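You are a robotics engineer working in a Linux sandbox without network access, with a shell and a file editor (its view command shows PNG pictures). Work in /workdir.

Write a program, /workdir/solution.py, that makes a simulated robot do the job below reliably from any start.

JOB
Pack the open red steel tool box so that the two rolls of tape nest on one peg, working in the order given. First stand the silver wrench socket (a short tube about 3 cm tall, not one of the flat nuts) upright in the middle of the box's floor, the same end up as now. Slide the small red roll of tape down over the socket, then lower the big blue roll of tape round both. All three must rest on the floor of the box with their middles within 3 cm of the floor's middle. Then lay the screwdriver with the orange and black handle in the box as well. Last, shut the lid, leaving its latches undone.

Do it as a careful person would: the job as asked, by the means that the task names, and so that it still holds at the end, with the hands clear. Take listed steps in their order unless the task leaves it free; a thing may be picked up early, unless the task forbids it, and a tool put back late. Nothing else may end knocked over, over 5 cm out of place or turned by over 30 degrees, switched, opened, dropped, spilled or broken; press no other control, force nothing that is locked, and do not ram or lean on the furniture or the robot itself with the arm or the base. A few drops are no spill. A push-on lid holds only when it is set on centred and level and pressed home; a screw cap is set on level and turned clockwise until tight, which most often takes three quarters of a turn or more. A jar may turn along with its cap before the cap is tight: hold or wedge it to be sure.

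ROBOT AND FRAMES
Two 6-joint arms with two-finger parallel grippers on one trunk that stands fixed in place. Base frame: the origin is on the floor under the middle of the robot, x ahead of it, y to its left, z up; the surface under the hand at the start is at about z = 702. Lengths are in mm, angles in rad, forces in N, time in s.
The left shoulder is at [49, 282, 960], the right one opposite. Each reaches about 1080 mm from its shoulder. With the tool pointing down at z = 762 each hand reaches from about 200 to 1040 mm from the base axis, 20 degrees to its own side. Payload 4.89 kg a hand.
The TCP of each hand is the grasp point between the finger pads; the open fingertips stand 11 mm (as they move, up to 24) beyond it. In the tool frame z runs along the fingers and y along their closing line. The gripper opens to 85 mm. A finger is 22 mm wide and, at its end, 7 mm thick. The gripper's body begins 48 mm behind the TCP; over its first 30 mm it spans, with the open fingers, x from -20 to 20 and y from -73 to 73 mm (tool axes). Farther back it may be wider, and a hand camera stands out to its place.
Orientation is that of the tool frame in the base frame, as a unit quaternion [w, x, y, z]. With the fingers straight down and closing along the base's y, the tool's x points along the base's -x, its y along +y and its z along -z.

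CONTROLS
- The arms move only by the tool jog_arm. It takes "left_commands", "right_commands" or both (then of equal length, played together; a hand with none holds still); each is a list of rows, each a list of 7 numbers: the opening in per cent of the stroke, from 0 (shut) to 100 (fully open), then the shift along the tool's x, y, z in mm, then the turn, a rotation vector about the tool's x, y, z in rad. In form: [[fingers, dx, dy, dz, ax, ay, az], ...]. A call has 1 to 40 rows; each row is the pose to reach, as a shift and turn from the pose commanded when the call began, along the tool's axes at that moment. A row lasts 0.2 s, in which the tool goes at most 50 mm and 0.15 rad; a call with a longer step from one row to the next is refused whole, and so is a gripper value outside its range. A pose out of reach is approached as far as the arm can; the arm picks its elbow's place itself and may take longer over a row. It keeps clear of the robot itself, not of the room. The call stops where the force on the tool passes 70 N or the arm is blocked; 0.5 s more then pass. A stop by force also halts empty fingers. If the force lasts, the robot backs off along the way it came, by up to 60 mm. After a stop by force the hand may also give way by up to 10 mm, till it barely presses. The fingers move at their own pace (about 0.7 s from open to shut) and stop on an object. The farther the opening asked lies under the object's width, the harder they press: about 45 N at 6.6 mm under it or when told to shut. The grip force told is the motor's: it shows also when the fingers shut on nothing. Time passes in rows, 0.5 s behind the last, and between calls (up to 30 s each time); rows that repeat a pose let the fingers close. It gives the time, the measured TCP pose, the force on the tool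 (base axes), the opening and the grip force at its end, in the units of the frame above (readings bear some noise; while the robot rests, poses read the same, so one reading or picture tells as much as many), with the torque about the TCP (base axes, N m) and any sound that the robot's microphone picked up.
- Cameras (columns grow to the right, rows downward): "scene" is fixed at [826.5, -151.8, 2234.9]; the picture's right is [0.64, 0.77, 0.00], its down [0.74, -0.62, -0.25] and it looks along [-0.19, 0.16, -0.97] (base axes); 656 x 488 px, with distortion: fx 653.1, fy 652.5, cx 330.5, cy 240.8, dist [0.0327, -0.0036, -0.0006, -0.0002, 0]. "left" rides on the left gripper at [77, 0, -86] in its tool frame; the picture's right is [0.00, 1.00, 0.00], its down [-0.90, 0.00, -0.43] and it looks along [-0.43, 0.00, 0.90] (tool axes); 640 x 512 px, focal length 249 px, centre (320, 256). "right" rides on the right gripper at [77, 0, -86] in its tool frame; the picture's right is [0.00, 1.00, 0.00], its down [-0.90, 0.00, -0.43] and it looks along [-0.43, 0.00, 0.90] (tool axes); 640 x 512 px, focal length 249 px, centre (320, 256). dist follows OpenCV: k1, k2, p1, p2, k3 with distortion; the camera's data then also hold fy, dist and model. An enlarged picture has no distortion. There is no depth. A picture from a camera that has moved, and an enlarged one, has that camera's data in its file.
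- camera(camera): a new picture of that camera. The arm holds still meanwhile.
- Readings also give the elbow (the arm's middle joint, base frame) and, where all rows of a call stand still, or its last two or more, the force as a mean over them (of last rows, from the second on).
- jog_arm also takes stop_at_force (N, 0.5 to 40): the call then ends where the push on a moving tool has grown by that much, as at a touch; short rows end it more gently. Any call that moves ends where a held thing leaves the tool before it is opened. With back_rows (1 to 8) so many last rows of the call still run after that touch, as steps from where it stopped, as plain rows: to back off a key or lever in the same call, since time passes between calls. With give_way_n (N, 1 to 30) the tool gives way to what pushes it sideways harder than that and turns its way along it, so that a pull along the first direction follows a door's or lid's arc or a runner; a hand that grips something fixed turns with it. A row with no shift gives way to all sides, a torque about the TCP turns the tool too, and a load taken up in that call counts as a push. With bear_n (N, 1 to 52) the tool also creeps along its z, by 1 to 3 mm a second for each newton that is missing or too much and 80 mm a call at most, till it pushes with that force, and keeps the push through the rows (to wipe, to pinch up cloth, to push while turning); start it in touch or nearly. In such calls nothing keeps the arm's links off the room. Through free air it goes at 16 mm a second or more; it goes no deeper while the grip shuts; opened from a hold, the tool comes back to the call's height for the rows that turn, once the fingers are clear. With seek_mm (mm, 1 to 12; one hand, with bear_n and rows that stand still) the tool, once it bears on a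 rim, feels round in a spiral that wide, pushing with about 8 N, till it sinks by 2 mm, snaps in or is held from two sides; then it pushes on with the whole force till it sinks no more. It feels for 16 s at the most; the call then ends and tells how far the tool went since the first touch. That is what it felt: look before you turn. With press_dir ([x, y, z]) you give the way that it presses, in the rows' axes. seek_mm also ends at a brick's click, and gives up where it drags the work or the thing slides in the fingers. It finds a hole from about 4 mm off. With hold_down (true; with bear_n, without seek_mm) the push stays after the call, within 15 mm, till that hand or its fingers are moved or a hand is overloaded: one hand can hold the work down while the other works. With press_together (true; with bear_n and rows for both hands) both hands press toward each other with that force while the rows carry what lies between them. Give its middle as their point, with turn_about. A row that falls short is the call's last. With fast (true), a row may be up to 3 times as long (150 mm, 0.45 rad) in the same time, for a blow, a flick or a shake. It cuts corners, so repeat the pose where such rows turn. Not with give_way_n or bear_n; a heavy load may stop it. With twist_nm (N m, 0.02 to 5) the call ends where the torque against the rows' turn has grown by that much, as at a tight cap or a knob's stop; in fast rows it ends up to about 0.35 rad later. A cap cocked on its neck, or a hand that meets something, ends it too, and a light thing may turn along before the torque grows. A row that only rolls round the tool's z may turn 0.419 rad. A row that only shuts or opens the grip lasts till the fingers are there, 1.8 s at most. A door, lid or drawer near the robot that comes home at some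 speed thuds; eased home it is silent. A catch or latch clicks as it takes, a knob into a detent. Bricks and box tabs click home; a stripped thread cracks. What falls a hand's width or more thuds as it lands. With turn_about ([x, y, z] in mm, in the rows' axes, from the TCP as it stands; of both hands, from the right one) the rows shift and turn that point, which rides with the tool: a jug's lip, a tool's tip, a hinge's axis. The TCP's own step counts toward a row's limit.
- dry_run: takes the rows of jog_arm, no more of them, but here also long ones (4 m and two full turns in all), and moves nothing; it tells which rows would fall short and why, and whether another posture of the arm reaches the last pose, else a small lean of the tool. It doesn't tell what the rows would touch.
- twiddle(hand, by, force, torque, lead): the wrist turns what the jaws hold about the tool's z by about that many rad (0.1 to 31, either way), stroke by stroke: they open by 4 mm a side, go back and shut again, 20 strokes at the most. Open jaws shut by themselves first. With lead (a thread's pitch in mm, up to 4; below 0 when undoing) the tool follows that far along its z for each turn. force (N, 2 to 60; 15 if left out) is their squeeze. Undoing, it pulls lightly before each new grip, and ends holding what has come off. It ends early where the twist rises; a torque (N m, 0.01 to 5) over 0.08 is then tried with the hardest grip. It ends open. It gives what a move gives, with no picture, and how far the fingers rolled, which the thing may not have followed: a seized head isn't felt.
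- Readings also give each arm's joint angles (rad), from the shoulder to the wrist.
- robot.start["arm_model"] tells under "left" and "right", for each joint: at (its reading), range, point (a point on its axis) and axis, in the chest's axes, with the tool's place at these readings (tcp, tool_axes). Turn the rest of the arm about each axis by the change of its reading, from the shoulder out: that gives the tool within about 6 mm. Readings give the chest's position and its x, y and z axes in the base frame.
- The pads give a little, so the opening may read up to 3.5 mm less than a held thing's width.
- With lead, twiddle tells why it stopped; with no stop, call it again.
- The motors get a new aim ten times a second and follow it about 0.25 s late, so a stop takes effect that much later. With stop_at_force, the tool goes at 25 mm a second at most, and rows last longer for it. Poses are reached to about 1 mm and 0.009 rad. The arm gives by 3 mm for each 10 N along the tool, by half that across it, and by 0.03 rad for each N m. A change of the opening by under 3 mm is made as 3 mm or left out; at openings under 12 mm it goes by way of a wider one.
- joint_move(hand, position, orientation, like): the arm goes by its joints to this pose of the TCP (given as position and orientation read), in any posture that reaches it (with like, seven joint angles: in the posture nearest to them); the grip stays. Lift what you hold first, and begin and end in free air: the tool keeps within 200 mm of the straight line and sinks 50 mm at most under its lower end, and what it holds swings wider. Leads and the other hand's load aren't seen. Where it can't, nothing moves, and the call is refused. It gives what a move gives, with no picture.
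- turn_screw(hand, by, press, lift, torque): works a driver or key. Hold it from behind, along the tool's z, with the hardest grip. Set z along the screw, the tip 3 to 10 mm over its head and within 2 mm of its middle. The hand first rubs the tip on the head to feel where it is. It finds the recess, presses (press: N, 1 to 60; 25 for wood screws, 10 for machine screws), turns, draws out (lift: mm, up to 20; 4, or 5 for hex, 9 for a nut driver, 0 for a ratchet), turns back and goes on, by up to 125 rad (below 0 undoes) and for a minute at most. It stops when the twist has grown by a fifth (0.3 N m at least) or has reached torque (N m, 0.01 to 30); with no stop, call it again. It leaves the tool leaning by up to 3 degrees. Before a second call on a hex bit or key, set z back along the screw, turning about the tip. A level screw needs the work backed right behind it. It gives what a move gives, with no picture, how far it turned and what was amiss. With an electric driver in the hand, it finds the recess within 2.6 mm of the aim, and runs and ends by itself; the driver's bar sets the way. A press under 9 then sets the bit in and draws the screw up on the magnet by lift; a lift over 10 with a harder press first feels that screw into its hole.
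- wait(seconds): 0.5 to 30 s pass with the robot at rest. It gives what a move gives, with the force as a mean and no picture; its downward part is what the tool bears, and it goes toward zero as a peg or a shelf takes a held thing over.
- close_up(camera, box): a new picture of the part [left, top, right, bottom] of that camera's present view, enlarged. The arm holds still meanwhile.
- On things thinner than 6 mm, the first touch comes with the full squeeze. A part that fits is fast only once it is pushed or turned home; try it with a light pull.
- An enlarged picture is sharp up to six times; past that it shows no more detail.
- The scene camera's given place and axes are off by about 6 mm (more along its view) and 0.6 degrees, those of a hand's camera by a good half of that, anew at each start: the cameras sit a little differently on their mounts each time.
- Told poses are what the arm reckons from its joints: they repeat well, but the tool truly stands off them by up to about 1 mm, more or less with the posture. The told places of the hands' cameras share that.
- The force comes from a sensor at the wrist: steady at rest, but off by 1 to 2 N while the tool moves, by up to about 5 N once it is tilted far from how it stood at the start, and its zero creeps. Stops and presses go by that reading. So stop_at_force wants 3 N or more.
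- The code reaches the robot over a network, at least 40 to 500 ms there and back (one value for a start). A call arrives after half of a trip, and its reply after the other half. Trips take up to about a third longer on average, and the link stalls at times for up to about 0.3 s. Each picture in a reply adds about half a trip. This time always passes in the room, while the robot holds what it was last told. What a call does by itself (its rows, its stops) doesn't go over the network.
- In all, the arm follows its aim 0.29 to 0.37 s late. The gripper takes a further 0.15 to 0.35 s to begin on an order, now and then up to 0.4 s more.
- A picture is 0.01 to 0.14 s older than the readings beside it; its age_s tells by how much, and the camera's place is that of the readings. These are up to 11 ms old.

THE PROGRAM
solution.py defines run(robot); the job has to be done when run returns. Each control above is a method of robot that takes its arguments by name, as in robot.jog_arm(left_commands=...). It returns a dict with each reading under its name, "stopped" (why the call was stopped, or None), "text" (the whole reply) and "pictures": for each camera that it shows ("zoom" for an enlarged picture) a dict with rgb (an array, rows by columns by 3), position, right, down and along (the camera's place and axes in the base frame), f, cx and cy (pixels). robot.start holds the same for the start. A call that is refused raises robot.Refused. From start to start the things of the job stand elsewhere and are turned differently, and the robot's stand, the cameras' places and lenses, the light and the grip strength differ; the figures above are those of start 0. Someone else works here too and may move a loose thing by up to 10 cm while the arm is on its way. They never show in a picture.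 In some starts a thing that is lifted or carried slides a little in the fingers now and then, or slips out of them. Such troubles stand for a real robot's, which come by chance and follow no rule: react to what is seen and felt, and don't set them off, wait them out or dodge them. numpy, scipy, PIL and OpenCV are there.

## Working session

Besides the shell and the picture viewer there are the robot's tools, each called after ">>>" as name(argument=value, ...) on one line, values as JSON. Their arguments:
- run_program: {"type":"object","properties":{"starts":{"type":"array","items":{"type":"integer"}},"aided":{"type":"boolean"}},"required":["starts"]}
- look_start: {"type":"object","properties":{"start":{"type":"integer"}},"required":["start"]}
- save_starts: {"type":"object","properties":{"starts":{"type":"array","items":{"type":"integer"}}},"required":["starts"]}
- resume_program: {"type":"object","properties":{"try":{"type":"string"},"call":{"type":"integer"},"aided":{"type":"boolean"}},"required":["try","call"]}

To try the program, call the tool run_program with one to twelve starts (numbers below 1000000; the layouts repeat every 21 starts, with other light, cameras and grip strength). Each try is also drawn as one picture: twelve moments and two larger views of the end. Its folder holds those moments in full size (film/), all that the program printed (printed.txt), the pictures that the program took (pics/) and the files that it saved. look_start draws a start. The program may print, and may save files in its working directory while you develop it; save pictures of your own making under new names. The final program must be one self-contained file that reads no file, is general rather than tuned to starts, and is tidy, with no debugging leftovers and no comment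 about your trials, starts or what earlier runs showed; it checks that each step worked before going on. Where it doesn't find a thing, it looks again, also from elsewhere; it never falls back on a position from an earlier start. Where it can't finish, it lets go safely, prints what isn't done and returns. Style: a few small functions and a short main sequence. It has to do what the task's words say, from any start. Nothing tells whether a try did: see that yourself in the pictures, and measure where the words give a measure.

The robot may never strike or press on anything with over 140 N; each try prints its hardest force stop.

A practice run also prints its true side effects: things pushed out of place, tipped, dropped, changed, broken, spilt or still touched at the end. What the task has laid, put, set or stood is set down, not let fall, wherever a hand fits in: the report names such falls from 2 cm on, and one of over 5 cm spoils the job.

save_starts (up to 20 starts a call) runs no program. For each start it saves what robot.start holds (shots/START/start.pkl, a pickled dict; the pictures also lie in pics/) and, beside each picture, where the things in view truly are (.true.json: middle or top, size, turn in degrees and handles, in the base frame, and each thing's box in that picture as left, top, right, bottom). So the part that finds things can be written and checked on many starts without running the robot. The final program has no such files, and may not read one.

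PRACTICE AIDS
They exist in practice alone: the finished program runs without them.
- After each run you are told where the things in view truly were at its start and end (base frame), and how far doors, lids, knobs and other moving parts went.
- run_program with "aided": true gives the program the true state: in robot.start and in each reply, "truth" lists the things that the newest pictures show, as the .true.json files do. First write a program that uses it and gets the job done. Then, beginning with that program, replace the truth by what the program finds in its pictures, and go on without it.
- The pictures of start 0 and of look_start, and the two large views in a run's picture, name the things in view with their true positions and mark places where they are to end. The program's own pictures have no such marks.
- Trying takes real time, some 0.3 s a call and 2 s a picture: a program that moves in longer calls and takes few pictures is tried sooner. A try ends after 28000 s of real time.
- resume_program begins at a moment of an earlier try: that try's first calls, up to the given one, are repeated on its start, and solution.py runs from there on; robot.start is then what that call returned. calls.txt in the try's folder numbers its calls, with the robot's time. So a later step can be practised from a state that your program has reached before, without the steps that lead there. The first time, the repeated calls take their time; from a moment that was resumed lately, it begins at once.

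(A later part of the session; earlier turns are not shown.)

```bash
cd /workdir/dev; cat p0_head.py p1_geom.py p2_plan.py
```

```text
"""Pack the tool box: socket, red tape round it, blue tape round both, screwdriver, lid.

Lengths are in mm and angles in rad.  A hand pose is [x, y, z, yaw, lean_x, lean_y]: the tool
points straight down, is leaned about its own level axes and then turned about the vertical.
"""
from contextlib import suppress
from dataclasses import dataclass, replace
from itertools import combinations, product

import cv2
import numpy as np
from scipy import ndimage, optimize
from scipy.spatial.transform import Rotation

UP = np.array([0.0, 0.0, 1.0])
TOOL_DOWN = np.diag([-1.0, 1.0, -1.0])
CAMERA_PLACE = np.array([77.0, 0.0, -86.0])
CAMERA_AXES = np.array([[0, -0.902, -0.432], [1, 0, 0], [0, -0.432, 0.902]])
SIDE = {"left": 1, "right": -1}
OTHER = {"left": "right", "right": "left"}
STROKE, LID_GAP = 85.2, 60
BENCH = 702.0
LOOK_HEIGHT, CARRY_HEIGHT = 385, 180            # of the hand over the bench

BOX_DEPTH, BOX_LENGTH, BOX_RIM, BOX_FLOOR = 240, 382, 76, 3
HINGE, LID_REACH, LID_SKIRT = 123, 243, 22


class Trouble(Exception):
    """A step that could not be done."""


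# ---------------------------------------------------------------- geometry

def turn(vector):
    """Rotation matrices for rotation vectors of any leading shape."""
    vector = np.asarray(vector, float)
    return Rotation.from_rotvec(vector.reshape(-1, 3)).as_matrix().reshape(vector.shape + (3,))


def heading(angle):
    return np.stack([np.cos(angle), np.sin(angle), np.zeros_like(angle)], -1)


def wrap(angle):
    return (angle + np.pi) % (2 * np.pi) - np.pi


def length(vector):
    return np.linalg.norm(vector, axis=-1)


def apart(one, other):
    """The level distance between places."""
    return length(one[..., :2] - other[..., :2])


def first(items):
    return items[0]


def tool_axes(pose):
    return turn(pose[..., 3:4] * UP) @ turn(pose[..., [4, 5, 3]] * [1, 1, 0]) @ TOOL_DOWN


def as_pose(position, axes):
    _, _, z, w = Rotation.from_matrix(axes @ TOOL_DOWN).as_quat()
    yaw = 2 * np.arctan2(z, w)
    lean = Rotation.from_matrix(turn(-yaw * UP) @ axes @ TOOL_DOWN).as_rotvec()
    return np.r_[position, yaw, lean[:2]]


def shifted(pose, by):
    return pose + np.r_[by, 0, 0, 0]


def at_height(pose, z):
    return np.where(np.arange(6) == 2, z, pose)


def interpolate(poses, step, turn_step):
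    """The poses after the first one, with enough between them to keep each step short."""
    path = []
    for a, b in zip(poses, poses[1:]):
        steps = int(max(length((b - a)[:3]) / step, length((b - a)[3:]) / turn_step)) + 1
        path.extend(np.linspace(a, b, steps + 1)[1:])


def slab(origin, axes, *spans):
    """A cuboid as (middle, axes, half size), from its span along each of the axes."""
    spans = np.array(spans, float)
    return origin + axes @ spans.mean(1), axes, np.ptp(spans, axis=1) / 2


def slab_distance(points, slabs):
    distance = np.inf
    for middle, axes, half in slabs:
        over = np.abs((points - middle) @ axes) - half
        distance = np.minimum(distance, length(np.maximum(over, 0)) + np.minimum(over.max(-1), 0))
    return distance


@dataclass
class Box:
    """The tool box; its x points from the middle to the hinge, its y along the hinge."""
    middle: np.ndarray
    yaw: float
    opening: float

    @property
    def axes(self):
        return turn(self.yaw * UP)

    def point(self, local):
        return self.middle + np.asarray(local) @ self.axes.T

    def local(self, points):
        return (points[..., :3] - self.middle) @ self.axes

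    def floor(self, point):
        """The height of what a thing there stands on: the box's floor or the bench."""
        x, y, _ = abs(self.local(point))
        return BENCH + BOX_FLOOR * (x < BOX_DEPTH / 2 and y < BOX_LENGTH / 2)

    def lid(self, opening):
        """The hinge and the lid's axes: when it is shut, they are those of the box."""
        return self.point([HINGE, 0, BOX_RIM]), self.axes @ turn([0, opening, 0])

    def slabs(self, hemmed_in=False):
        """Walls, latches and lid; hemmed in, also whatever may stand close round the box."""
        x, y = BOX_DEPTH / 2, BOX_LENGTH / 2
        spans = []
        for s in (-1, 1):
            spans += [((s * (x - 2), s * x), (-y, y), (0, BOX_RIM)),
                      ((-x, x), (s * (y - 2), s * y), (0, BOX_RIM)),
                      ((-x - 46, -x), (s * 126, s * 154), (40, 68))]
            if hemmed_in:
                spans += [((s * (x + 10), s * (x + 150)), (-y, y), (0, 135)),
                          ((-x, x), (s * (y + 10), s * (y + 150)), (0, 135))]
        lid = self.lid(self.opening)
        return [*(slab(self.middle, self.axes, *span) for span in spans),
                slab(*lid, (-LID_REACH - 8, 0), (-y, y), (0, LID_SKIRT)),
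                slab(*lid, (-130, -116), (-65, 65), (0, 55))]


# ---------------------------------------------------------------- the robot's body

BEAM = slab(np.zeros(3), np.eye(3), (-140, 160), (-560, 560), (700, 800))


def arm_base(hand):
    return np.array([60.0, 420.0 * SIDE[hand], 960.0])


def fingertip(gap):
    """How far the fingertips stand beyond the TCP at this opening."""
    return np.sqrt(57 ** 2 - (gap / 2 - 6) ** 2) - 33


def gripper_balls(gap):
    """Balls (x, y, z, radius) in the tool's frame that cover the hand and its camera."""
    y, z = gap / 2, fingertip(gap)
    knuckle, shoulder = np.array([0, y + 19, z - 49, 14]), [0, 54 + 0.14 * gap, -64 - gap / 4, 14]
    finger = [[7, y + 4, z - 4, 4], [-7, y + 4, z - 4, 4], [4, y + 7, z - 14, 7],
              [-4, y + 7, z - 14, 7], [0, y + 7, z - 28, 10], [0, y + 6, z - 48, 19],
              *np.linspace(knuckle, shoulder, 3), [0, 20, -80, 28]]
    body = [[0, 0, depth, 41] for depth in (-130, -170, -210, -242, -270)]
    fittings = [[-42, 0, -98, 24], [81, 0, -97, 20], [55, 0, -110, 10]]
    return np.vstack([finger, np.multiply(finger, [1, -1, 1, 1]), body, fittings])


def wrist_place(hand, poses):
    """Where the wrist is at these poses, and the bearing of the arm's plane."""
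    wrist = poses[..., :3] - 242 * tool_axes(poses)[..., 2]
    x, y, _ = np.moveaxis(wrist - arm_base(hand), -1, 0)
    return wrist, np.arctan2(y, x) + SIDE[hand] * np.arcsin(np.minimum(134 / np.hypot(x, y), 1))


def arm_balls(hand, poses):
    """Middles and radii of balls that cover the arm, and whether it reaches the poses."""
    base, axes = arm_base(hand), tool_axes(poses)
    wrist, bearing = wrist_place(hand, poses)
    out, across = heading(bearing), heading(bearing + np.pi / 2)
    link = np.cross(axes[..., 2], across)
    bend = length(link)
    link = link / bend[..., None]
    inward = -SIDE[hand] * across
    corner = wrist - 100 * link
    ahead, up = ((corner - base) * out).sum(-1), (corner - base)[..., 2]
    span = np.hypot(ahead, up)
    cosine = np.clip((425 ** 2 + span ** 2 - 392 ** 2) / (2 * 425 * span), -1, 1)
    rise = (np.arctan2(up, ahead) + np.arccos(cosine))[..., None]
    elbow = base + 425 * (np.cos(rise) * out + np.sin(rise) * UP)
    reached = ((span > 230) & (span < 806) & (ahead > 60) & (bend > 0.4)
               & ((link * axes[..., 0]).sum(-1) < np.cos(0.25)))
    links = [(corner - 22 * link, wrist - 45 * link, 3, 43),
             (corner - 45 * inward, corner - 145 * inward, 3, 46),
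             (corner - 127 * inward, elbow, 10, 48),
             (base + 138 * inward, elbow + 138 * inward, 6, 68)]
    middles = np.concatenate([np.linspace(a, b, n, axis=-2) for a, b, n, _ in links], -2)
    return middles, np.concatenate([[radius] * n for _, _, n, radius in links]), reached


def carried(poses, balls):
    """Where balls that ride on the tool are at these poses."""
    return poses[..., None, :3] + balls[:, :3] @ np.swapaxes(tool_axes(poses), -1, -2)


def body_balls(hand, poses, balls):
    """Middles and radii of the tool's balls and the arm's, and whether the poses are reached."""
    arm, radii, reached = arm_balls(hand, poses)
    reached &= (arm[..., 2] - radii).min(-1) > BENCH + 95
    return np.concatenate([carried(poses, balls), arm], -2), np.r_[balls[:, 3], radii], reached


def unwound(hand, pose):
    """The same pose, with the yaw that the wrist reaches without passing its end stop."""
    bearing = wrist_place(hand, pose)[1]
    return np.r_[pose[:3], bearing + wrap(pose[3] - bearing), pose[4:]]


def parking(hand):
    return np.array([440.0, 680.0 * SIDE[hand], 1200.0, 0, 0, 0])


def vantage(hand, place):
    """The pose from which the hand looks at the place: right above it, if it reaches there."""
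    base = arm_base(hand)
    far = apart(place, base)
    xy = base[:2] + (place[:2] - base[:2]) * np.clip(far, 330, 810) / far
    pose = np.r_[xy, BENCH + LOOK_HEIGHT, 0, 0, 0]
    return np.r_[pose[:3], wrist_place(hand, pose)[1], 0, 0]


def clearance(hand, poses, balls, slabs):
    """The least room between the arm and the slabs or the parked arm; -inf out of reach."""
    middles, radii, reached = body_balls(hand, poses, balls)
    room = slab_distance(middles, [BEAM, *slabs])
    parked = body_balls(OTHER[hand], parking(OTHER[hand]), gripper_balls(STROKE))
    for middle, radius in zip(*parked[:2]):
        if radius > 40:
            room = np.minimum(room, length(middles - middle) - radius - 30)
    return np.where(reached, (room - radii).min(-1), -np.inf)


# ---------------------------------------------------------------- the things and how to hold them

@dataclass(frozen=True)
class Thing:
    """A thing stands at a spot [x, y, z of its foot, yaw] and is gripped across its y."""
    name: str
    radius: float
    height: float
    width: float            # between the pads
    opening: float          # of the fingers on their way in
    grip_height: float      # of the gripped point
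    grip_depth: float       # from that point to the fingertips
    seen_at: float          # the height at which its looks are matched
    extent: float           # the radius of what is matched
    grip_offset: float = 0  # of the gripped point from the middle
    core: tuple = ()        # inner and outer radius of a roll's card core

    def balls(self, spots):
        """Middles and radii of balls that cover the thing at these spots."""
        along = np.linspace(-34, 152, 11) if self is DRIVER else np.zeros(1)
        middles = spots[..., None, :3] + along[:, None] * heading(spots[..., 3:])
        return middles + self.height / 2 * UP, np.where(along < 40, self.radius, 5)


SOCKET = Thing("socket", 11.5, 28, 22, 46, 17, 10, 14, 24)
RED_TAPE = Thing("red tape", 31, 19, 62, 82, 11, 7, 19, 26, core=(17.2, 20.4))
BLUE_TAPE = Thing("blue tape", 56, 25, 18, 40, 19, 6, 25, 46, grip_offset=47, core=(38, 41))
DRIVER = Thing("screwdriver", 17, 31, 32, 52, 16, 12, 22, 60)
THINGS = SOCKET, RED_TAPE, BLUE_TAPE, DRIVER


@dataclass
class Move:
    """One hand takes a thing from a spot to a target, by these two poses."""
    thing: Thing
    hand: str
    spot: np.ndarray
    target: np.ndarray
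    grip: np.ndarray
    release: np.ndarray


def grip_poses(thing, spots, lean, flip):
    """The hand's poses that hold the thing at these spots."""
    yaw = spots[..., 3:]
    poses = np.concatenate([spots[..., :3], yaw + flip, 0 * yaw, 0 * yaw + lean], -1)
    corner = abs(np.sin(lean)) * (4 if thing.grip_offset else 11)
    poses[..., :3] += thing.grip_offset * heading(yaw[..., 0] + np.pi / 2)
    poses[..., :3] += (thing.grip_height + corner) * UP
    poses[..., :3] -= (fingertip(thing.width) - thing.grip_depth) * tool_axes(poses)[..., 2]
    return poses


def any_way_round(position, count=24):
    yaws = np.linspace(-np.pi, np.pi, count, endpoint=False)
    return np.column_stack([np.tile(position[:3], (count, 1)), yaws])


def driver_targets(box, ring):
    """The spots on the box's floor where the screwdriver lies farthest from walls and rolls."""
    spots = np.array([[*box.point([x, side * y, BOX_FLOOR]), box.yaw + yaw] for x, y, side, yaw
                      in product(range(-70, 71, 10), (100, 110, 120), (-1, 1), np.arange(36) / 5.73)])
    middles, radii = DRIVER.balls(spots)
    to_wall = ([BOX_DEPTH / 2, BOX_LENGTH / 2] - abs(box.local(middles)[..., :2])).min(-1) - 2
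    room = (np.minimum(to_wall, apart(middles, ring) - BLUE_TAPE.radius) - radii).min(-1)
    return spots[np.argsort(-room)[:40]]


def level_ways(thing, spot, targets):
    """Ways (cost, spots, grips, targets, releases) to move the thing without tipping it."""
    spots = spot[None] if thing is DRIVER else any_way_round(spot)
    for lean, flip in product(sorted(np.linspace(-0.6, 0.6, 13), key=abs), (0, np.pi)):
        yield (abs(lean) * (40 if thing is BLUE_TAPE else 15), spots,
               grip_poses(thing, spots, lean, flip), targets, grip_poses(thing, targets, lean, flip))


def tipping_ways(spot, lying, targets):
    """Ways to tip the socket by a quarter turn; a lying one comes up with the end at its yaw."""
    def poses(spots, lean, flat):
        poses = np.column_stack([spots, 0 * spots[:, 3], 0 * spots[:, 3] + lean])
        poses[:, 2] += SOCKET.radius if flat else SOCKET.height / 2
        poses[:, :3] -= fingertip(SOCKET.width) * tool_axes(poses)[..., 2]
        return poses

    for before, after, flip in ((0.96, -0.61, 0), (-0.61, 0.96, np.pi)):
        spots = spot[None] + [0, 0, 0, flip] if lying else any_way_round(spot)
        yield 0, spots, poses(spots, before, lying), targets, poses(targets, after, not lying)


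def merit(hand, poses, balls, slabs, clutter):
    """How good it is to come straight down to the poses; -inf where the arm cannot.

    Room counts most while it is scarce, and a wrist near its middle is a little better.
    """
    shaft = np.linspace(poses, at_height(poses, BENCH + CARRY_HEIGHT), 3)
    room = clearance(hand, shaft, balls, slabs).min(0)
    room = np.where(room > -4, np.minimum(room, clutter.room(poses, balls)), -np.inf)
    roll = abs(wrap(poses[..., 3] - wrist_place(hand, poses)[1]))
    return np.minimum(room, 10) + 0.15 * np.minimum(room, 30) - 0.4 * roll


def best_move(thing, ways, slabs, target_slabs, clutter, failed):
    """The best of the ways for either hand, if possible unlike the grips that have failed."""
    balls, best, move = gripper_balls(thing.opening), -np.inf, None
    for (cost, spots, grips, targets, releases), hand in product(ways, SIDE):
        if best > 29 - cost:
            break
        take = merit(hand, grips, balls, slabs, clutter)
        give = merit(hand, releases, balls, target_slabs, clutter)
        for grip in failed:
            take -= 20 * ((apart(grips, grip) < 15) & (abs(np.sin(grips[:, 3] - grip[3])) < 0.35))
        i, j = take.argmax(), give.argmax()
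        if take[i] + give[j] - cost > best:
            best = take[i] + give[j] - cost
            move = Move(thing, hand, spots[i], targets[j], grips[i], releases[j])
    if move is None:
        raise Trouble(f"no hand can move the {thing.name} as it must")
    return move


def lid_path(box, edge, slant, lead, flip):
    """Hand poses that come from above, straddle the lid's edge and all but shut it.

    The fingers come at the point edge from the side slant (0 is the front), and at first
    leaned by lead toward the lid's outside.
    """
    inward, poses = heading(slant), []
    last = np.arcsin(19 / -edge[0])
    for share in np.linspace(0, 1, 25):
        hinge, axes = box.lid(box.opening + share * (last - box.opening))
        lean = lead + share * (0.7 - lead)
        along = inward * np.cos(lean) - UP * np.sin(lean)
        across = inward * np.sin(lean) + UP * np.cos(lean)
        point = edge + (21 - 3.5 * share) * inward + (11 + 13.5 * share) * UP
        tool = np.column_stack([np.cross(across, along), across, along]) @ turn(flip * UP)
        poses.append(as_pose(hinge + axes @ point, axes @ tool))
    before = shifted(poses[0], -65 * tool_axes(poses[0])[:, 2])
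    return np.array([at_height(before, max(before[2], BENCH + LOOK_HEIGHT)), before, *poses])


def plan_lid(box):
    """The hand, its poses and the way out from under the edge that shut the lid best."""
    holds = [((-LID_REACH, y, 0), 0.0, 0) for y in (-50, 50)]
    holds += [((-205, -side * BOX_LENGTH / 2, 0), side * slant, 8)
              for side, slant in product((-1, 1), (1.0, np.pi / 2))]
    balls, plans = gripper_balls(LID_GAP), []
    for hand, (edge, slant, cost), lead, flip in product(SIDE, holds, (0, -0.2, -0.4), (0, np.pi)):
        poses = lid_path(box, np.array(edge), slant, lead, flip)
        room = min(clearance(hand, poses, balls, []).min(),
                   clearance(hand, poses[:2], balls, box.slabs()).min() + 10)
        if room > 5:
            score = min(room, 20) - cost - 10 * abs(lead)
            plans.append((score, hand, poses, -box.axes @ heading(slant)))
    if not plans:
        raise Trouble("no hand reaches the lid")
    return max(plans, key=first)[1:]
```

```bash
cd /workdir/dev; cat p4_view.py p5_find.py
```

```text
# ---------------------------------------------------------------- pictures

@dataclass(eq=False)
class View:
    """A picture with its camera; the columns of axes are its right, down and along."""
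    rgb: np.ndarray
    position: np.ndarray
    axes: np.ndarray
    lens: np.ndarray
    radial: tuple = (0, 0)

    @classmethod
    def of(cls, picture):
        axes = np.column_stack([picture[key] for key in ("right", "down", "along")])
        lens = [picture["f"], picture.get("fy", picture["f"]), picture["cx"], picture["cy"]]
        return cls(picture["rgb"], np.array(picture["position"]), axes, np.array(lens),
                   tuple(picture.get("dist", (0, 0))[:2]))

    def corrected(self, mount):
        """The view from a camera that is shifted and turned on its mount."""
        return replace(self, position=self.position + self.axes @ mount[:3],
                       axes=self.axes @ turn(mount[3:6]))

    def project(self, points):
        local = (points - self.position) @ self.axes
        flat = local[..., :2] / np.maximum(local[..., 2:], 1e-3)
        square = np.minimum((flat ** 2).sum(-1, keepdims=True), 2)
        flat = flat * (1 + self.radial[0] * square + self.radial[1] * square ** 2)
        return flat * self.lens[:2] + self.lens[2:] - 0.5

    def ground(self, pixels, z):
        """The points at the height z that these pixels show."""
        flat = (pixels + 0.5 - self.lens[2:]) / self.lens[:2]
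        flat = flat / (1 + self.radial[0] * (flat ** 2).sum(-1, keepdims=True))
        rays = flat @ self.axes[:, :2].T + self.axes[:, 2]
        return self.position + rays * (z - self.position[2]) / rays[..., 2:]

    def sample(self, points, image=None):
        """The image's values at points (at least two leading axes); NaN outside the picture."""
        image = np.float32(self.rgb if image is None else image)
        pixels = np.float32(self.project(points))
        values = cv2.remap(image, pixels.reshape(-1, pixels.shape[-2], 2), None, cv2.INTER_LINEAR,
                           borderValue=[np.nan] * 4)
        return values.reshape(pixels.shape[:-1] + image.shape[2:])


def level_grid(middle, reach, cell):
    """Points of a level square round the middle, indexed by x and then by y."""
    steps = cell * np.arange(-round(reach / cell), round(reach / cell) + 1)
    return middle + np.stack(np.meshgrid(steps, steps, [0], indexing="ij"), -1)[:, :, 0]


def bench_marks(view):
    """Places and descriptors of the marks on the bench, found as it looks from above."""
    middle = view.ground(np.array(view.rgb.shape[1::-1]) / 2, BENCH)
    cell = 0.8 * length(middle - view.position) / view.lens[0]
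    grid = level_grid(middle, 300 * cell, cell)
    grey = view.sample(grid).mean(-1)
    seen = np.uint8(ndimage.binary_erosion(np.isfinite(grey), iterations=8))
    grey = cv2.createCLAHE(3).apply(np.uint8(np.nan_to_num(grey, nan=128)))
    marks, descriptors = cv2.SIFT_create(2500, contrastThreshold=0.02).detectAndCompute(grey, seen)
    places = [grid[0, 0] + cell * np.array([v - 0.25, u - 0.25, 0]) for u, v in (m.pt for m in marks)]
    return np.array(places), descriptors


def mount_error(views):
    """The camera's shift and turn on its mount that make the views agree about the bench."""
    pairs = []
    for (one, (a, looks_a)), (two, (b, looks_b)) in combinations(
            [(view, bench_marks(view)) for view in views], 2):
        if min(len(a), len(b)) > 2:
            best = [(m.queryIdx, m.trainIdx)
                    for m, n in cv2.BFMatcher().knnMatch(looks_a, looks_b, 2)
                    if m.distance < 0.8 * n.distance and length(a[m.queryIdx] - b[m.trainIdx]) < 35]
            i, j = np.array(best, int).reshape(-1, 2).T
            pairs.append((one, one.project(a[i]), two, two.project(b[j])))
    mount, spread = np.zeros(6), np.array([3, 3, 5, 0.006, 0.006, 0.006])

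    def misfit(mount):
        gaps = [one.corrected(mount).ground(p, BENCH) - two.corrected(mount).ground(q, BENCH)
                for one, p, two, q in pairs]
        return np.concatenate([mount / spread, *(gap[:, :2].ravel() for gap in gaps)])

    for scale in (4, 1.5, 0.7):
        mount = optimize.least_squares(misfit, mount, loss="cauchy", f_scale=scale, x_scale=spread).x
    return mount


# ---------------------------------------------------------------- finding things

def blur(image, sigma):
    return cv2.GaussianBlur(image, (0, 0), sigma)


def shades(rgb):
    """Measures of colour whose differences hardly depend on the light."""
    r, g, b = np.moveaxis(np.log(np.float32(rgb) + 8), -1, 0)
    return {"red": r - g, "blue": b - r, "orange": np.minimum(r - g, g - b), "light": r + g}


def standing_out(view, views, grid, floor):
    """Where (0 to 1) the view shows something else than the others see on the floor behind."""
    behind = view.ground(view.project(grid), floor)
    own, gaps = np.log(view.sample(behind) + 8), []
    for other in views:
        if other is not view:
            gap = own - np.log(other.sample(behind) + 8)
            coded = np.uint8(np.clip(128 + 200 * np.nan_to_num(gap[::4, ::4]), 0, 255))
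            light = cv2.resize(cv2.medianBlur(coded, 19), gap.shape[1::-1]) / 200 - 0.64
            gaps.append(np.nan_to_num(blur(length(gap - light), 1), nan=1))
    return np.minimum(np.sort(gaps, 0)[1] / 0.2, 1) + 0 * own[..., 0]


def from_above(views, thing, grid):
    """Maps of the shades that tell the thing; the socket, a mirror, looks odd in every view."""
    if thing is SOCKET:
        floor = grid[0, 0, 2] - thing.seen_at
        stack = np.ma.masked_invalid([standing_out(view, views, grid, floor) for view in views])
        return {"odd": stack.mean(0).filled(1)}
    return shades(np.ma.masked_invalid([view.sample(grid) for view in views]).mean(0).filled(100))


def pattern(thing, x, y, cell):
    """What the thing shows from above: (shade, one region, another, their usual contrast)."""
    def band(value, low, high):
        return np.clip(np.minimum(value - low, high - value) / cell + 0.5, 0, 1)

    radius, sector = np.hypot(x, y), np.floor(np.arctan2(y, x) * 4 / np.pi) % 8
    if thing is SOCKET:
        disc, ring = band(radius, -1, 10.5), band(radius, 17, 23)
        return [("odd", disc, ring * (sector == k), 0.8) for k in range(8)]
    if thing is DRIVER:
        black, tests = band(x, -33, 28) * band(y, -13, 13), []
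        for low, high, half in ((-49, -33, 15), (28, 51, 12)):
            orange = band(x, low, high) * band(y, -half, half)
            round_it = band(x, low - 6, high + 6) * band(y, -half - 6, half + 6) - orange
            tests += [("orange", orange, round_it, 0.3), ("light", orange, black, 1.5),
                      ("red", orange, black, 0.5)]
        return tests
    inner, outer = thing.core
    core, tape = band(radius, inner, outer), band(radius, outer, outer + 4)
    quarters = [sector // 2 == k for k in range(4)]
    return [("light", core, tape, 0.5),
            *((thing.name.split()[0], tape * part, core * part, 0.6) for part in quarters)]


def best_match(views, thing, middle, reach, cell, yaws, but=()):
    """How well (about 1 at best) and at which spot near the middle the views show the thing."""
    grid = level_grid(middle + thing.seen_at * UP, reach + 1.5 * thing.extent, cell)
    maps = from_above(views, thing, grid)
    wanted = np.all([apart(grid, middle) <= reach, *(apart(grid, place) > 20 for place in but)], 0)
    matches = []
    for yaw in yaws:
        x, y, _ = np.moveaxis(level_grid(0, thing.extent, cell) @ turn(yaw * UP), -1, 0)
        tests = [cv2.filter2D(maps[shade], -1, one / one.sum() - other / other.sum()) / usual
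                 for shade, one, other, usual in pattern(thing, x, y, cell)]
        score = wanted * np.exp(np.log(np.maximum(tests, 0.05)).mean(0))
        at = np.unravel_index(score.argmax(), score.shape)
        matches.append((float(score[at]), np.r_[grid[at][:2], middle[2], yaw]))
    return max(matches, key=first)


def find(views, thing, middle, reach, rises=(0,), but=()):
    """The score and the spot of the thing: first roughly, then finely in place and height."""
    turns = np.radians(np.arange(0, 360, 10) if thing is DRIVER else [0])
    cell = 3 if thing is DRIVER else 1.5
    score, spot = max((best_match(views, thing, middle[:3] + rise * UP, reach, cell, turns, but)
                       for rise in rises), key=first)
    if thing is SOCKET:
        return best_match(views, thing, spot[:3], 4, 1, turns)
    for step in (6, 2, 1):
        turns = spot[3] + np.radians([0, -0.7 * step, 0.7 * step] if thing is DRIVER else [0])
        score, spot = max((best_match(views, thing, spot[:3] + rise * UP, 6, 0.5, turns)
                           for rise in ((0, -step, step) if len(rises) > 1 else (0,))), key=first)
    return score, spot


def still_there(view, thing, spot):
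    """Whether a single close view shows the thing at its spot; the socket shows by its edges."""
    if thing is not SOCKET:
        score, seen = find([view], thing, spot, 25)
        return score > 0.4 and apart(seen, spot) < (12 if thing is DRIVER else 5)
    grid = level_grid(spot[:3] + 16 * UP, 40, 0.7)
    tone = np.log(np.nan_to_num(view.sample(grid).mean(-1)) + 8)
    edges = abs(blur(tone, 1) - blur(tone, 3))
    return edges[apart(grid, spot) < 11].mean() > 0.03


def agreement(views, grid):
    """How alike (1 at best) the fine marks are that the views show at the grid's points."""
    tones = [np.log(view.sample(grid).mean(-1) + 8) for view in views]
    marks = [blur(tone, 0.8) - blur(tone, 2) for tone in tones]
    alike = [2 * blur(a * b, 3) / (blur(a * a + b * b, 3) + 1e-6)
             for a, b in combinations(marks, 2)]
    return np.sort(np.nan_to_num(alike), 0)[-3:].mean(0)


def relief(views, grid):
    """The height over the bench of what lies at the grid's points; NaN where it is not plain."""
    rises = np.arange(0, 150, 3)
    alike = np.array([agreement(views, grid + rise * UP) for rise in rises])
    return np.where(alike.max(0) > 0.55, rises[alike.argmax(0)], np.nan)


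class Clutter:
    """What stands round a thing, as the distance to anything higher than each of some levels."""
    CELL, LEVEL = 1.25, 8

    def __init__(self, views, thing, spot):
        grid = level_grid(np.r_[spot[:2], BENCH], 150, self.CELL)
        heights = np.nan_to_num(relief(views, grid), nan=35)
        middles, radii = thing.balls(spot)
        outside = (apart(grid[..., None, :], middles) - radii).min(-1)
        low = heights < spot[2] - BENCH + thing.height + 10
        heights[outside < np.where(low, 12, 4)] = 0
        heights = ndimage.median_filter(heights, 7)
        distance = ndimage.distance_transform_edt
        self.grid = grid
        self.distances = np.dstack([
            self.CELL * (distance(heights <= level) - distance(heights > level))
            if heights.max() > level else np.full(heights.shape, 99)
            for level in np.arange(self.LEVEL, 160, self.LEVEL)])

    def room(self, poses, balls):
        """The least level room between the tool's balls and the clutter."""
        feet = carried(poses, balls) - 0.8 * balls[:, 3:] * UP
        cells = (feet - self.grid[0, 0]) / [self.CELL, self.CELL, self.LEVEL]
        cells[..., 2] = np.maximum(cells[..., 2] - 1, 0)
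        rooms = ndimage.map_coordinates(self.distances, np.moveaxis(cells, -1, 0), order=0, cval=99)
        return (rooms - balls[:, 3]).min(-1) + 4

    def free_places(self):
        """A few places near the middle with nothing round them, the freest first."""
        places, rooms = (table[48:-48:24, 48:-48:24] for table in (self.grid, self.distances))
        order = np.argsort(-np.minimum(rooms[..., 0], 90), axis=None, kind="stable")
        return places.reshape(-1, 3)[order[:8]]


def fit_box(views, box, sigma, swing=False):
    """The score and the box whose outline, with its lid, best encloses the red in the views."""
    reds = [np.clip(shades(view.rgb)["red"], 0.1, 0.55) for view in views]
    edges = [red - blur(red, sigma) for red in reds]
    ends = (-BOX_LENGTH / 2, BOX_LENGTH / 2)
    body = np.array([*product((-BOX_DEPTH / 2, BOX_DEPTH / 2), ends, (0, BOX_RIM))])
    lid = np.array([*product((-LID_REACH, 0), ends, (0, LID_SKIRT))])

    def moved(by):
        return Box(box.middle + [*by[:2], 0], box.yaw + by[2] / 200,
                   box.opening + (by[3] / 200 if swing else 0))

    def misfit(by):
        tried, total = moved(by), 0
        hinge, axes = tried.lid(tried.opening)
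        for view, edge in zip(views, edges):
            inside = np.zeros(edge.shape, np.uint8)
            for corners in (tried.point(body), hinge + lid @ axes.T):
                pixels = np.int32(16 * np.clip(view.project(corners), -2e4, 2e4))
                cv2.fillConvexPoly(inside, cv2.convexHull(pixels), 1, shift=4)
            total -= np.vdot(inside, edge)
        return total / sigma / len(views)

    simplex = 2 * sigma * np.eye(4 + swing, 3 + swing, -1)
    fit = optimize.minimize(misfit, simplex[0], method="Nelder-Mead",
                            options=dict(initial_simplex=simplex, xatol=0.2, fatol=np.inf))
    return -fit.fun, moved(fit.x)


def find_box(views):
    """The score and the box at the first view's largest patch of red, turned as it fits best."""
    labels = ndimage.label(blur(shades(views[0].rgb)["red"], 3) > 0.5)[0]
    patch = labels == 1 + np.bincount(labels.ravel(), minlength=2)[1:].argmax()
    if patch.sum() < 3000:
        return 0, None
    middle = views[0].ground(np.argwhere(patch).mean(0)[::-1], BENCH + BOX_RIM) - BOX_RIM * UP
    fits = [fit_box(views, Box(middle - 50 * heading(yaw), yaw, 1.7), 15)
            for yaw in np.arange(8) * np.pi / 4]
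    return fit_box(views, max(fits, key=first)[1], 4, swing=True)
```

```bash
cd /workdir/dev; cat p6_arms.py p7_job.py; cat harness.py collect.py mk.sh
```

```text
# ---------------------------------------------------------------- moving and looking

class Arms:
    """The robot's two hands with their cameras: one works while the other is parked."""

    def __init__(self, robot):
        self.robot, self.reading = robot, robot.start
        self.hand, self.box, self.load = "left", None, None
        self.asked = dict.fromkeys(SIDE, STROKE)
        self.mounts = {}

    def pose(self):
        w, *xyz = self.reading[self.hand + "_orientation"]
        axes = Rotation.from_quat([*xyz, w]).as_matrix()
        return unwound(self.hand, as_pose(self.reading[self.hand + "_position"], axes))

    def gap(self):
        return self.reading[self.hand + "_finger_gap"]

    def jog(self, shifts, turns, **options):
        grip = np.full(len(shifts), 100 * self.asked[self.hand] / STROKE)
        rows = np.column_stack([grip, shifts, turns]).tolist()
        self.reading = self.robot.jog_arm(**{self.hand + "_commands": rows}, **options)
        if "left the tool" in (self.reading["stopped"] or ""):
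            self.load = None
            raise Trouble("a thing slipped out of the fingers")
        return self.reading["stopped"]

    def follow(self, poses, step=45, **options):
        """Go straight from pose to pose; with stop_at_force, only until something is met."""
        path = interpolate([self.pose(), *(unwound(self.hand, pose) for pose in poses)], step, 0.14)
        for part in np.array_split([*path, path[-1]], 1 + len(path) // 38):
            here = self.pose()
            axes = tool_axes(here)
            turns = Rotation.from_matrix(axes.T @ tool_axes(part)).as_rotvec()
            stopped = self.jog((part - here)[:, :3] @ axes, turns, **options)
            if stopped and not options:
                raise Trouble(stopped)
            if stopped:
                return

    def feel(self, pose, step=5, force=8):
        """Go gently toward the pose; how far short of it the hand was stopped."""
        self.follow([pose], step, stop_at_force=force)
        return length((self.pose() - pose)[:3])

    def set_gap(self, gap):
        self.asked[self.hand] = float(np.clip(gap, 0, STROKE))
        self.jog(np.zeros((3, 3)), np.zeros((3, 3)))
        return self.gap()

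    def rise(self, height=CARRY_HEIGHT, step=30):
        if self.pose()[2] < BENCH + height - 5:
            self.follow([at_height(self.pose(), BENCH + height)], step)

    def travel(self, goal):
        """Go to a pose above the clutter: straight, round the box's lid or over it."""
        self.rise()
        start, goal = self.pose(), unwound(self.hand, goal)
        top = max(BENCH + LOOK_HEIGHT, start[2], goal[2])
        routes, slabs = [[], [at_height(start, goal[2])], [at_height(goal, start[2])]], []
        if self.box:
            slabs = self.box.slabs()
            for x, y in ((-150, 0), *product((0, 150), (-330, 330))):
                beside = self.box.point([x, y, CARRY_HEIGHT])
                routes.append([unwound(self.hand, np.r_[beside, goal[3:]])])
        routes.append([at_height(start, top), at_height(goal, top)])
        balls = gripper_balls(self.gap())
        balls = balls if self.load is None else np.vstack([balls, self.load])
        rooms = [clearance(self.hand, interpolate([start, *route, goal], 30, 0.2), balls,
                           slabs).min() for route in routes]
        if max(rooms) < -5:
            raise Trouble(f"the {self.hand} hand finds no free way")
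        self.follow([*routes[np.argmax(np.array(rooms) >= min(25, max(rooms) - 2))], goal])

    def park(self):
        if length(self.pose() - parking(self.hand)) > 5:
            self.travel(parking(self.hand))

    def use(self, hand):
        if hand != self.hand:
            self.park()
            self.hand = hand

    def picture(self, box=None):
        """The view of the working hand's camera, or of a part of it enlarged."""
        if box is None:
            picture = self.robot.camera(camera=self.hand)["pictures"][self.hand]
        else:
            picture = self.robot.close_up(camera=self.hand, box=box)["pictures"]["zoom"]
        return View.of(picture).corrected(self.mounts.get(self.hand, np.zeros(6)))

    def close_up(self, middle, radius):
        """A view that a circle on the bench fills."""
        pose, view = self.pose(), View.of(self.robot.start["pictures"][self.hand])
        axes = tool_axes(pose)
        view = replace(view, position=pose[:3] + axes @ CAMERA_PLACE, axes=axes @ CAMERA_AXES)
        circle = np.r_[middle[:2], BENCH] + radius * heading(np.arange(12) * np.pi / 6)
        pixels, size = view.project(circle), np.array(view.rgb.shape[1::-1])
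        corners = np.clip(pixels.min(0), 0, size - 40), np.clip(pixels.max(0), 40, size)
        return self.picture(np.concatenate(corners).astype(int).tolist())

    def overview(self):
        self.park()
        return View.of(self.robot.camera(camera="scene")["pictures"]["scene"])

    def look(self, middle, *radii, hand=None):
        """Turn a hand round above the place; for each radius, four views from all sides."""
        self.use(hand or min(SIDE, key=lambda side: apart(vantage(side, middle), middle)
                             + 30 * (side != self.hand)))
        self.rise()
        self.set_gap(STROKE)
        pose, views = vantage(self.hand, middle), []
        way = 1 if self.pose()[3] < pose[3] else -1
        for yaw in way * np.radians([-135, -45, 45, 135]):
            self.travel(pose + [0, 0, 0, yaw, 0, 0])
            views.append([self.close_up(middle, radius) for radius in radii])
        return list(zip(*views))

    def calibrate(self, hand):
        """Find how the hand's camera sits, from turned, shifted and leaned views of the bench."""
        middle = np.array([480.0, -80.0, BENCH])
        views = [*self.look(middle, 260, hand=hand)[0]]
        for shift in ([90, 110, 20, 0, 0.25, 0], [-40, -110, 20, 0, 0, 0.25]):
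            self.travel(vantage(hand, middle) + shift)
            views.append(self.close_up(middle, 260))
        self.mounts[hand] = mount_error(views)


# ---------------------------------------------------------------- the job

SEARCH_PLACES = [(450, -80), (450, -420), (760, -260), (450, 280), (760, 100), (760, -560),
                 (760, 460), (400, -720), (400, 600)]


class Packer(Arms):
    """The steps of the job, each checked by what the hands see and feel."""

    def __init__(self, robot):
        super().__init__(robot)
        self.spots = {}         # where things were last seen or held
        self.failed = []        # grips that did not work
        self.doubted = []       # spots where a close view missed the thing

    def prepare(self):
        for self.hand in SIDE:
            self.park()
        for hand in ("right", "left"):
            self.calibrate(hand)
        self.locate_box()

    def locate_box(self):
        score, box = find_box([self.overview()])
        for x, y in SEARCH_PLACES:
            if score > 40:
                self.box = box
                return self.refit_box(self.look(box.middle, 600)[0])
            score, box = find_box(self.look(np.array([x, y, BENCH]), 600)[0])
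        raise Trouble("the tool box is not to be seen")

    def refit_box(self, views):
        guesses = [replace(self.box, middle=self.box.point([x, 0, 0])) for x in (-30, 0, 30)]
        rough = max((fit_box(views, guess, 8) for guess in guesses), key=first)[1]
        self.box = fit_box(views, rough, 2.5, swing=True)[1]

    def hints(self, thing):
        """Places to look at: where it was last, where the scene camera sees it, then all round."""
        if thing in self.spots:
            yield self.spots[thing]
        if thing is not SOCKET:
            score, spot = find([self.overview()], thing, np.array([550, 0, BENCH]), 800)
            if score > 0.35:
                yield spot
        for x, y in SEARCH_PLACES:
            yield np.array([x, y, BENCH])

    def locate(self, thing):
        """The thing's spot and the views that show it from right above."""
        rises, misled = (0, BOX_FLOOR) if thing is SOCKET else (0, 15, 30, 55), []
        for place in self.hints(thing):
            for turn_to in range(4):
                views, = self.look(place, 250 if thing is SOCKET and not turn_to else 190)
                score, spot = find(views, thing, np.r_[place[:2], BENCH], 240, rises, misled)
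                if score < 0.5:
                    break
                if apart(spot, place) < 30:
                    if score > 0.55:
                        return spot, views
                    misled.append(spot)
                place = spot
        raise Trouble(f"the {thing.name} is not to be seen")

    def targets(self, thing):
        if thing is DRIVER:
            return driver_targets(self.box, self.spots[BLUE_TAPE])
        floor = self.box.point([0, 0, BOX_FLOOR])
        inside = floor if thing is SOCKET else self.spots[THINGS[THINGS.index(thing) - 1]]
        return any_way_round(np.r_[inside[:2], floor[2]])

    def take(self, move):
        thing, spot = move.thing, move.spot
        self.use(move.hand)
        self.set_gap(thing.opening)
        self.travel(at_height(move.grip, BENCH + CARRY_HEIGHT))
        self.feel(shifted(move.grip, 55 * UP))
        seen_before = any(apart(spot, other) < 5 for other in self.doubted)
        if not (seen_before or still_there(self.picture(), thing, spot)):
            self.doubted.append(spot)
            raise Trouble(f"the {thing.name} has been moved")
        if self.feel(move.grip) > 4 or abs(self.set_gap(0) - thing.width) > 5:
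            self.failed.append(move.grip)
            raise Trouble(f"the {thing.name} could not be gripped")
        middles, radii = thing.balls(spot)
        self.load = np.column_stack([(middles - move.grip[:3]) @ tool_axes(move.grip), radii])

    def set_down(self, thing, pose):
        """Lower the held thing until it rests, let it go and draw the hand out."""
        self.feel(shifted(pose, -7 * UP), step=1.2, force=5)
        self.load = None
        self.set_gap(self.gap() + (6 if thing is BLUE_TAPE else 14))
        self.follow([shifted(self.pose(), 40 * UP)], 10)

    def put(self, move):
        thing, release = move.thing, move.release
        self.travel(at_height(release, BENCH + CARRY_HEIGHT))
        self.feel(shifted(release, 50 * UP))
        if thing.core:
            expected = move.target[:3] + (self.pose() - release)[:3]
            score, seen = find([self.picture()], thing, expected, 20, (0, -8))
            if score > 0.5:
                release = shifted(release, expected - seen[:3])
                self.feel(shifted(release, 38 * UP))
        if self.feel(shifted(release, 9 * UP), step=3, force=6) > (3 if thing.core else 8):
            raise Trouble(f"something is in the way of the {thing.name}")
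        if thing is BLUE_TAPE:
            # Off centre toward the gripped side, the inner finger has room beside the red roll.
            release = shifted(release, 7 * heading(move.target[3] + np.pi / 2))
            self.feel(shifted(release, 9 * UP), step=3, force=6)
        self.set_down(thing, release)

    def carry(self, move):
        """Make the move; after any trouble the hand ends empty and raised."""
        try:
            self.take(move)
            self.put(move)
            self.spots[move.thing] = move.target
        except Trouble as trouble:
            print("trying again:", trouble)
            if self.load is not None and self.gap() > 5:
                self.travel(at_height(move.grip, BENCH + CARRY_HEIGHT))
                self.feel(shifted(move.grip, 12 * UP))
                self.set_down(move.thing, move.grip)
            else:
                self.load = None
                self.set_gap(move.thing.opening)
            self.spots[move.thing] = self.pose()
        self.rise()

    def pack(self, thing):
        spot, views = self.locate(thing)
        ways = level_ways(thing, spot, self.targets(thing))
        self.carry(best_move(thing, ways, self.box.slabs(), self.box.slabs(hemmed_in=True),
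                             Clutter(views, thing, spot), self.failed))

    def tip_socket(self, spot, lying, views):
        clutter, slabs = Clutter(views, SOCKET, spot), self.box.slabs()
        targets = np.vstack([any_way_round(np.r_[place[:2], self.box.floor(place)])
                             for place in clutter.free_places()])
        ways = tipping_ways(spot, lying, targets)
        move = best_move(SOCKET, ways, slabs, slabs, clutter, self.failed)
        self.carry(move)
        return move

    def in_place(self, thing, views):
        """Whether the thing rests on the box's floor where it belongs."""
        floor = self.box.point([0, 0, BOX_FLOOR])
        rises = (0,) if thing is SOCKET else (0, 15)
        score, spot = find(views, thing, floor, 190 if thing is DRIVER else 40, rises)
        if score < 0.55:
            return False
        self.spots[thing] = spot
        if thing is DRIVER:
            return spot[2] < floor[2] + 35 and all(
                self.box.floor(end) > BENCH for end in thing.balls(spot)[0])
        inside = self.spots[THINGS[max(THINGS.index(thing) - 1, 0)]]
        return apart(spot, floor) < 24 and apart(spot, inside) < 12 and spot[2] < floor[2] + 5

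    def count_packed(self):
        """How many of the things, in their order, are in place."""
        wide, close = self.look(self.box.middle, 600, 100)
        self.refit_box(wide)
        good = [thing in self.spots and self.in_place(thing, wide if thing is DRIVER else close)
                for thing in THINGS]
        good[0] = good[0] or good[1]
        return [*good, False].index(False)

    def lower_lid(self):
        hand, poses, outward = plan_lid(self.box)
        self.use(hand)
        self.set_gap(LID_GAP)
        self.travel(poses[0])
        if self.feel(poses[1]) > 4 or self.feel(poses[2]) > 8:
            self.follow(poses[1::-1], 15)
            return
        self.follow(poses[3:-2], 20)
        self.follow(poses[-2:], 4, stop_at_force=15)
        under = self.pose()
        self.follow([shifted(under, 18 * outward - 8 * UP)], 1.5)
        self.follow([shifted(under, 30 * outward + 40 * UP)], 15)
        self.box.opening = 0

    def lid_is_shut(self):
        """Whether the lid's top, near its front edge, lies as low as on a shut box."""
        front = self.box.point([-80, 0, 0])
        heights = relief(self.look(front, 200)[0], level_grid(front, 25, 1.25))
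        return np.mean(abs(heights - BOX_RIM - LID_SKIRT) < 5) > 0.5

    def shut_lid(self):
        for _ in range(3):
            self.lower_lid()
            if self.lid_is_shut():
                return
            self.locate_box()
            if self.box.opening < 1:
                break
        raise Trouble("the lid is not shut")


def run(robot):
    packer, packed = Packer(robot), 0
    try:
        packer.prepare()
        for _ in range(12):
            packer.pack(THINGS[packed])
            packed = packer.count_packed()
            if packed == len(THINGS):
                break
        else:
            raise Trouble("too many tries")
        packer.shut_lid()
        print("done: the box is packed and shut")
    except (Trouble, robot.Refused) as trouble:
        left = [f"pack the {thing.name}" for thing in THINGS[packed:]] + ["shut the lid"]
        print(f"not done: {', '.join(left)} ({trouble})")
    with suppress(Trouble, robot.Refused):
        packer.park()
"""dev only: logs what the program sees and does"""
import sys,pickle,time,traceback,warnings,numpy as np
import core
from core import *
NAME={'socket':'socket','red tape':'insulating tape','blue tape':'masking tape','screwdriver':'cross screwdriver'}
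LOG=[]; T={}; ME={}
def f(x):
    if isinstance(x,np.ndarray): return '['+' '.join(f'{v:.1f}' if abs(v)>7 or k<3 else f'{v:.2f}' for k,v in enumerate(x.ravel()[:6]))+']'
    if isinstance(x,(float,np.floating)): return f'{x:.2f}'
    if isinstance(x,core.Thing): return x.name
    if isinstance(x,core.Box): return f'Box({f(x.middle)} {np.degrees(x.yaw):.1f} {np.degrees(x.opening):.1f})'
    if isinstance(x,core.Move): return f'Move({x.thing.name} {x.hand} grip {f(x.grip)} rel {f(x.release)})'
    if isinstance(x,core.View): return 'V'
    if isinstance(x,(list,tuple)): return '('+' '.join(f(v) for v in x[:6])+')'
    if isinstance(x,(str,int,bool,np.bool_)) or x is None: return str(x)
    return '.'
def tr(th):
    t=T.get(NAME.get(th.name,'socket')); return f" TRUE {t['centre']} tilt {t['tilt']} yaw {t['yaw']}" if t else ''
def hook(owner,name,show,keep=False):
    old=getattr(owner,name)
    def new(*a,**k):
        try: r=old(*a,**k)
        except Exception as e:
            if not getattr(e,'told',0): print(f'   !! {name}: {e!r} pose {f(ME["p"].pose())} gap {ME["p"].gap()} t={ME["p"].reading["time"]}'); e.told=1
            raise
        s=show(a,r)
        if s is not None: print(f'{ME["p"].reading["time"]:6.0f} #{ME["n"]} {name} {s}')
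        if keep: LOG.append(dict(tag=name,args=a[1:] if isinstance(owner,type) else a,result=r,truth=dict(T),time=ME['p'].reading['time']))
        return r
    setattr(owner,name,new)
class Spy:
    def __init__(s,r): s.r=r; s.start=r.start; s.Refused=r.Refused; s.note(r.start)
    def note(s,r):
        for t in r.get('truth',[]):
            if 'top' in t or t['name']!='red tool box': T[t['name']]=t
    def __getattr__(s,n):
        def call(**k):
            r=getattr(s.r,n)(**k); s.note(r); ME['n']+=1
            if r.get('stopped') and 'as much as was asked' not in r['stopped']: print('   STOP',r['stopped'][:150])
            for l in r['text'].split('\n'):
                if 'heard' in l and 'nothing' not in l: print('   SOUND',l[:80],r.get('time'))
            return r
        return call
def install(robot):
    sys.stdout=open('out.txt','w',buffering=1); ME['n']=0
    warnings.showwarning=lambda m,c,fn,ln,*a: print('   WARN',m,ln)
    P=core.Packer; old=P.__init__
    def init(s,r): ME['p']=s; old(s,r)
    P.__init__=init
    hook(core,'find',lambda a,r:f'{len(a[0])}v {f(a[1])} {f(r)}{tr(a[1])}',True)
    hook(core,'still_there',lambda a,r:f'{r}{tr(a[1])}',True)
    hook(core,'find_box',lambda a,r:f(r)); hook(core,'mount_error',lambda a,r:f(r*[1,1,1,57,57,57]))
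    hook(core,'best_move',lambda a,r:f(r)); hook(core,'plan_lid',lambda a,r:f(r[0])+f(r[1][-1]))
    hook(P,'look',lambda a,r:f'{a[0].hand} {f(a[1][:2])} {a[2:]}',True)
    hook(P,'refit_box',lambda a,r:f(a[0].box)+str(T.get('red tool box',{}).get('top','')))
    hook(P,'feel',lambda a,r:f'short {r:.1f} at {f(a[0].pose()[:3])} F {a[0].reading[a[0].hand+"_force"]}' if r>1.6 else None)
    hook(P,'take',lambda a,r:f'gap {a[0].gap()} force {a[0].reading[a[0].hand+"_grip_force"]}')
    for n in ('count_packed','lid_is_shut'): hook(P,n,lambda a,r:str(r))
    for n in ('put','lower_lid','travel','follow'): hook(P,n,lambda a,r:None)
    for n in EXTRA:
        if hasattr(core,n): hook(core,n,lambda a,r:f(r)+tr(core.SOCKET),True)
    return Spy(robot)
EXTRA=['socket_stance']
def run(robot,main=None):
    t0=time.process_time(); spy=install(robot)
    try: (main or core.run)(spy)
    except BaseException: traceback.print_exc(file=sys.stdout); raise
    finally:
        print('cpu',round(time.process_time()-t0),'calls',ME['n']); pickle.dump(LOG,open('log.pkl','wb'))
from core import *; import core, harness as H
rng=np.random.default_rng()
def main(robot):
    p=core.Packer(robot); p.prepare()
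    spot,views=p.locate(SOCKET); petals=UP.copy()
    def snap(place):
        wide,close=p.look(place,190,55)
        sc,sp=core.find(wide,SOCKET,np.r_[place[:2],BENCH],100,(0,3))
        t=H.T['socket']; true=np.r_[t['centre'][:2],p.box.floor(np.array(t['centre'])),0]
        H.LOG.append(dict(tag='stance',views=close,wide=wide,petals=petals.copy(),true=dict(t),found=sp,score=sc)); print('   STANCE',petals.round(2),t)
        return true,wide
    def turnit(spot,views):
        nonlocal petals
        lying=H.T['socket']['tilt']>45 and H.T['socket']['tilt']<135
        if lying: spot[3]=np.arctan2(petals[1],petals[0])+np.pi*(rng.random()<.6)
        m=p.tip_socket(spot,lying,views)
        petals=tool_axes(m.release)@tool_axes(m.grip).T@petals
        return m.target
    place=spot
    for k in range(7):
        spot,views=snap(place)
        try:
            if k==3 or k==5:
                th=replace(SOCKET); lying=45<H.T['socket']['tilt']<135
                # level move into the box
                if lying:
                    spot[3]=np.arctan2(petals[1],petals[0]); tg=any_way_round(p.box.point([0,rng.uniform(-20,20),3]),5)
                    ways=[(0,spot[None],grip_poses(SOCKET,spot[None]-[0,0,5,0],l,f),tg,grip_poses(SOCKET,tg-[0,0,5,0],l,f)) for l in (0,.3,-.3) for f in (0,np.pi)]
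                else: ways=level_ways(SOCKET,spot,any_way_round(p.box.point([0,rng.uniform(-20,20),3])))
                m=core.best_move(SOCKET,ways,p.box.slabs(),p.box.slabs(True),Clutter(views,SOCKET,spot),p.failed); p.carry(m)
                petals=tool_axes(m.release)@tool_axes(m.grip).T@petals; place=m.target
            else: place=turnit(spot,views)
        except Trouble as e: print('TROUBLE',e); break
        p.picture(); place=np.array(H.T['socket']['centre'])
    snap(place)
cd /workdir/dev; cat p[0-8]_*.py > core.py
```

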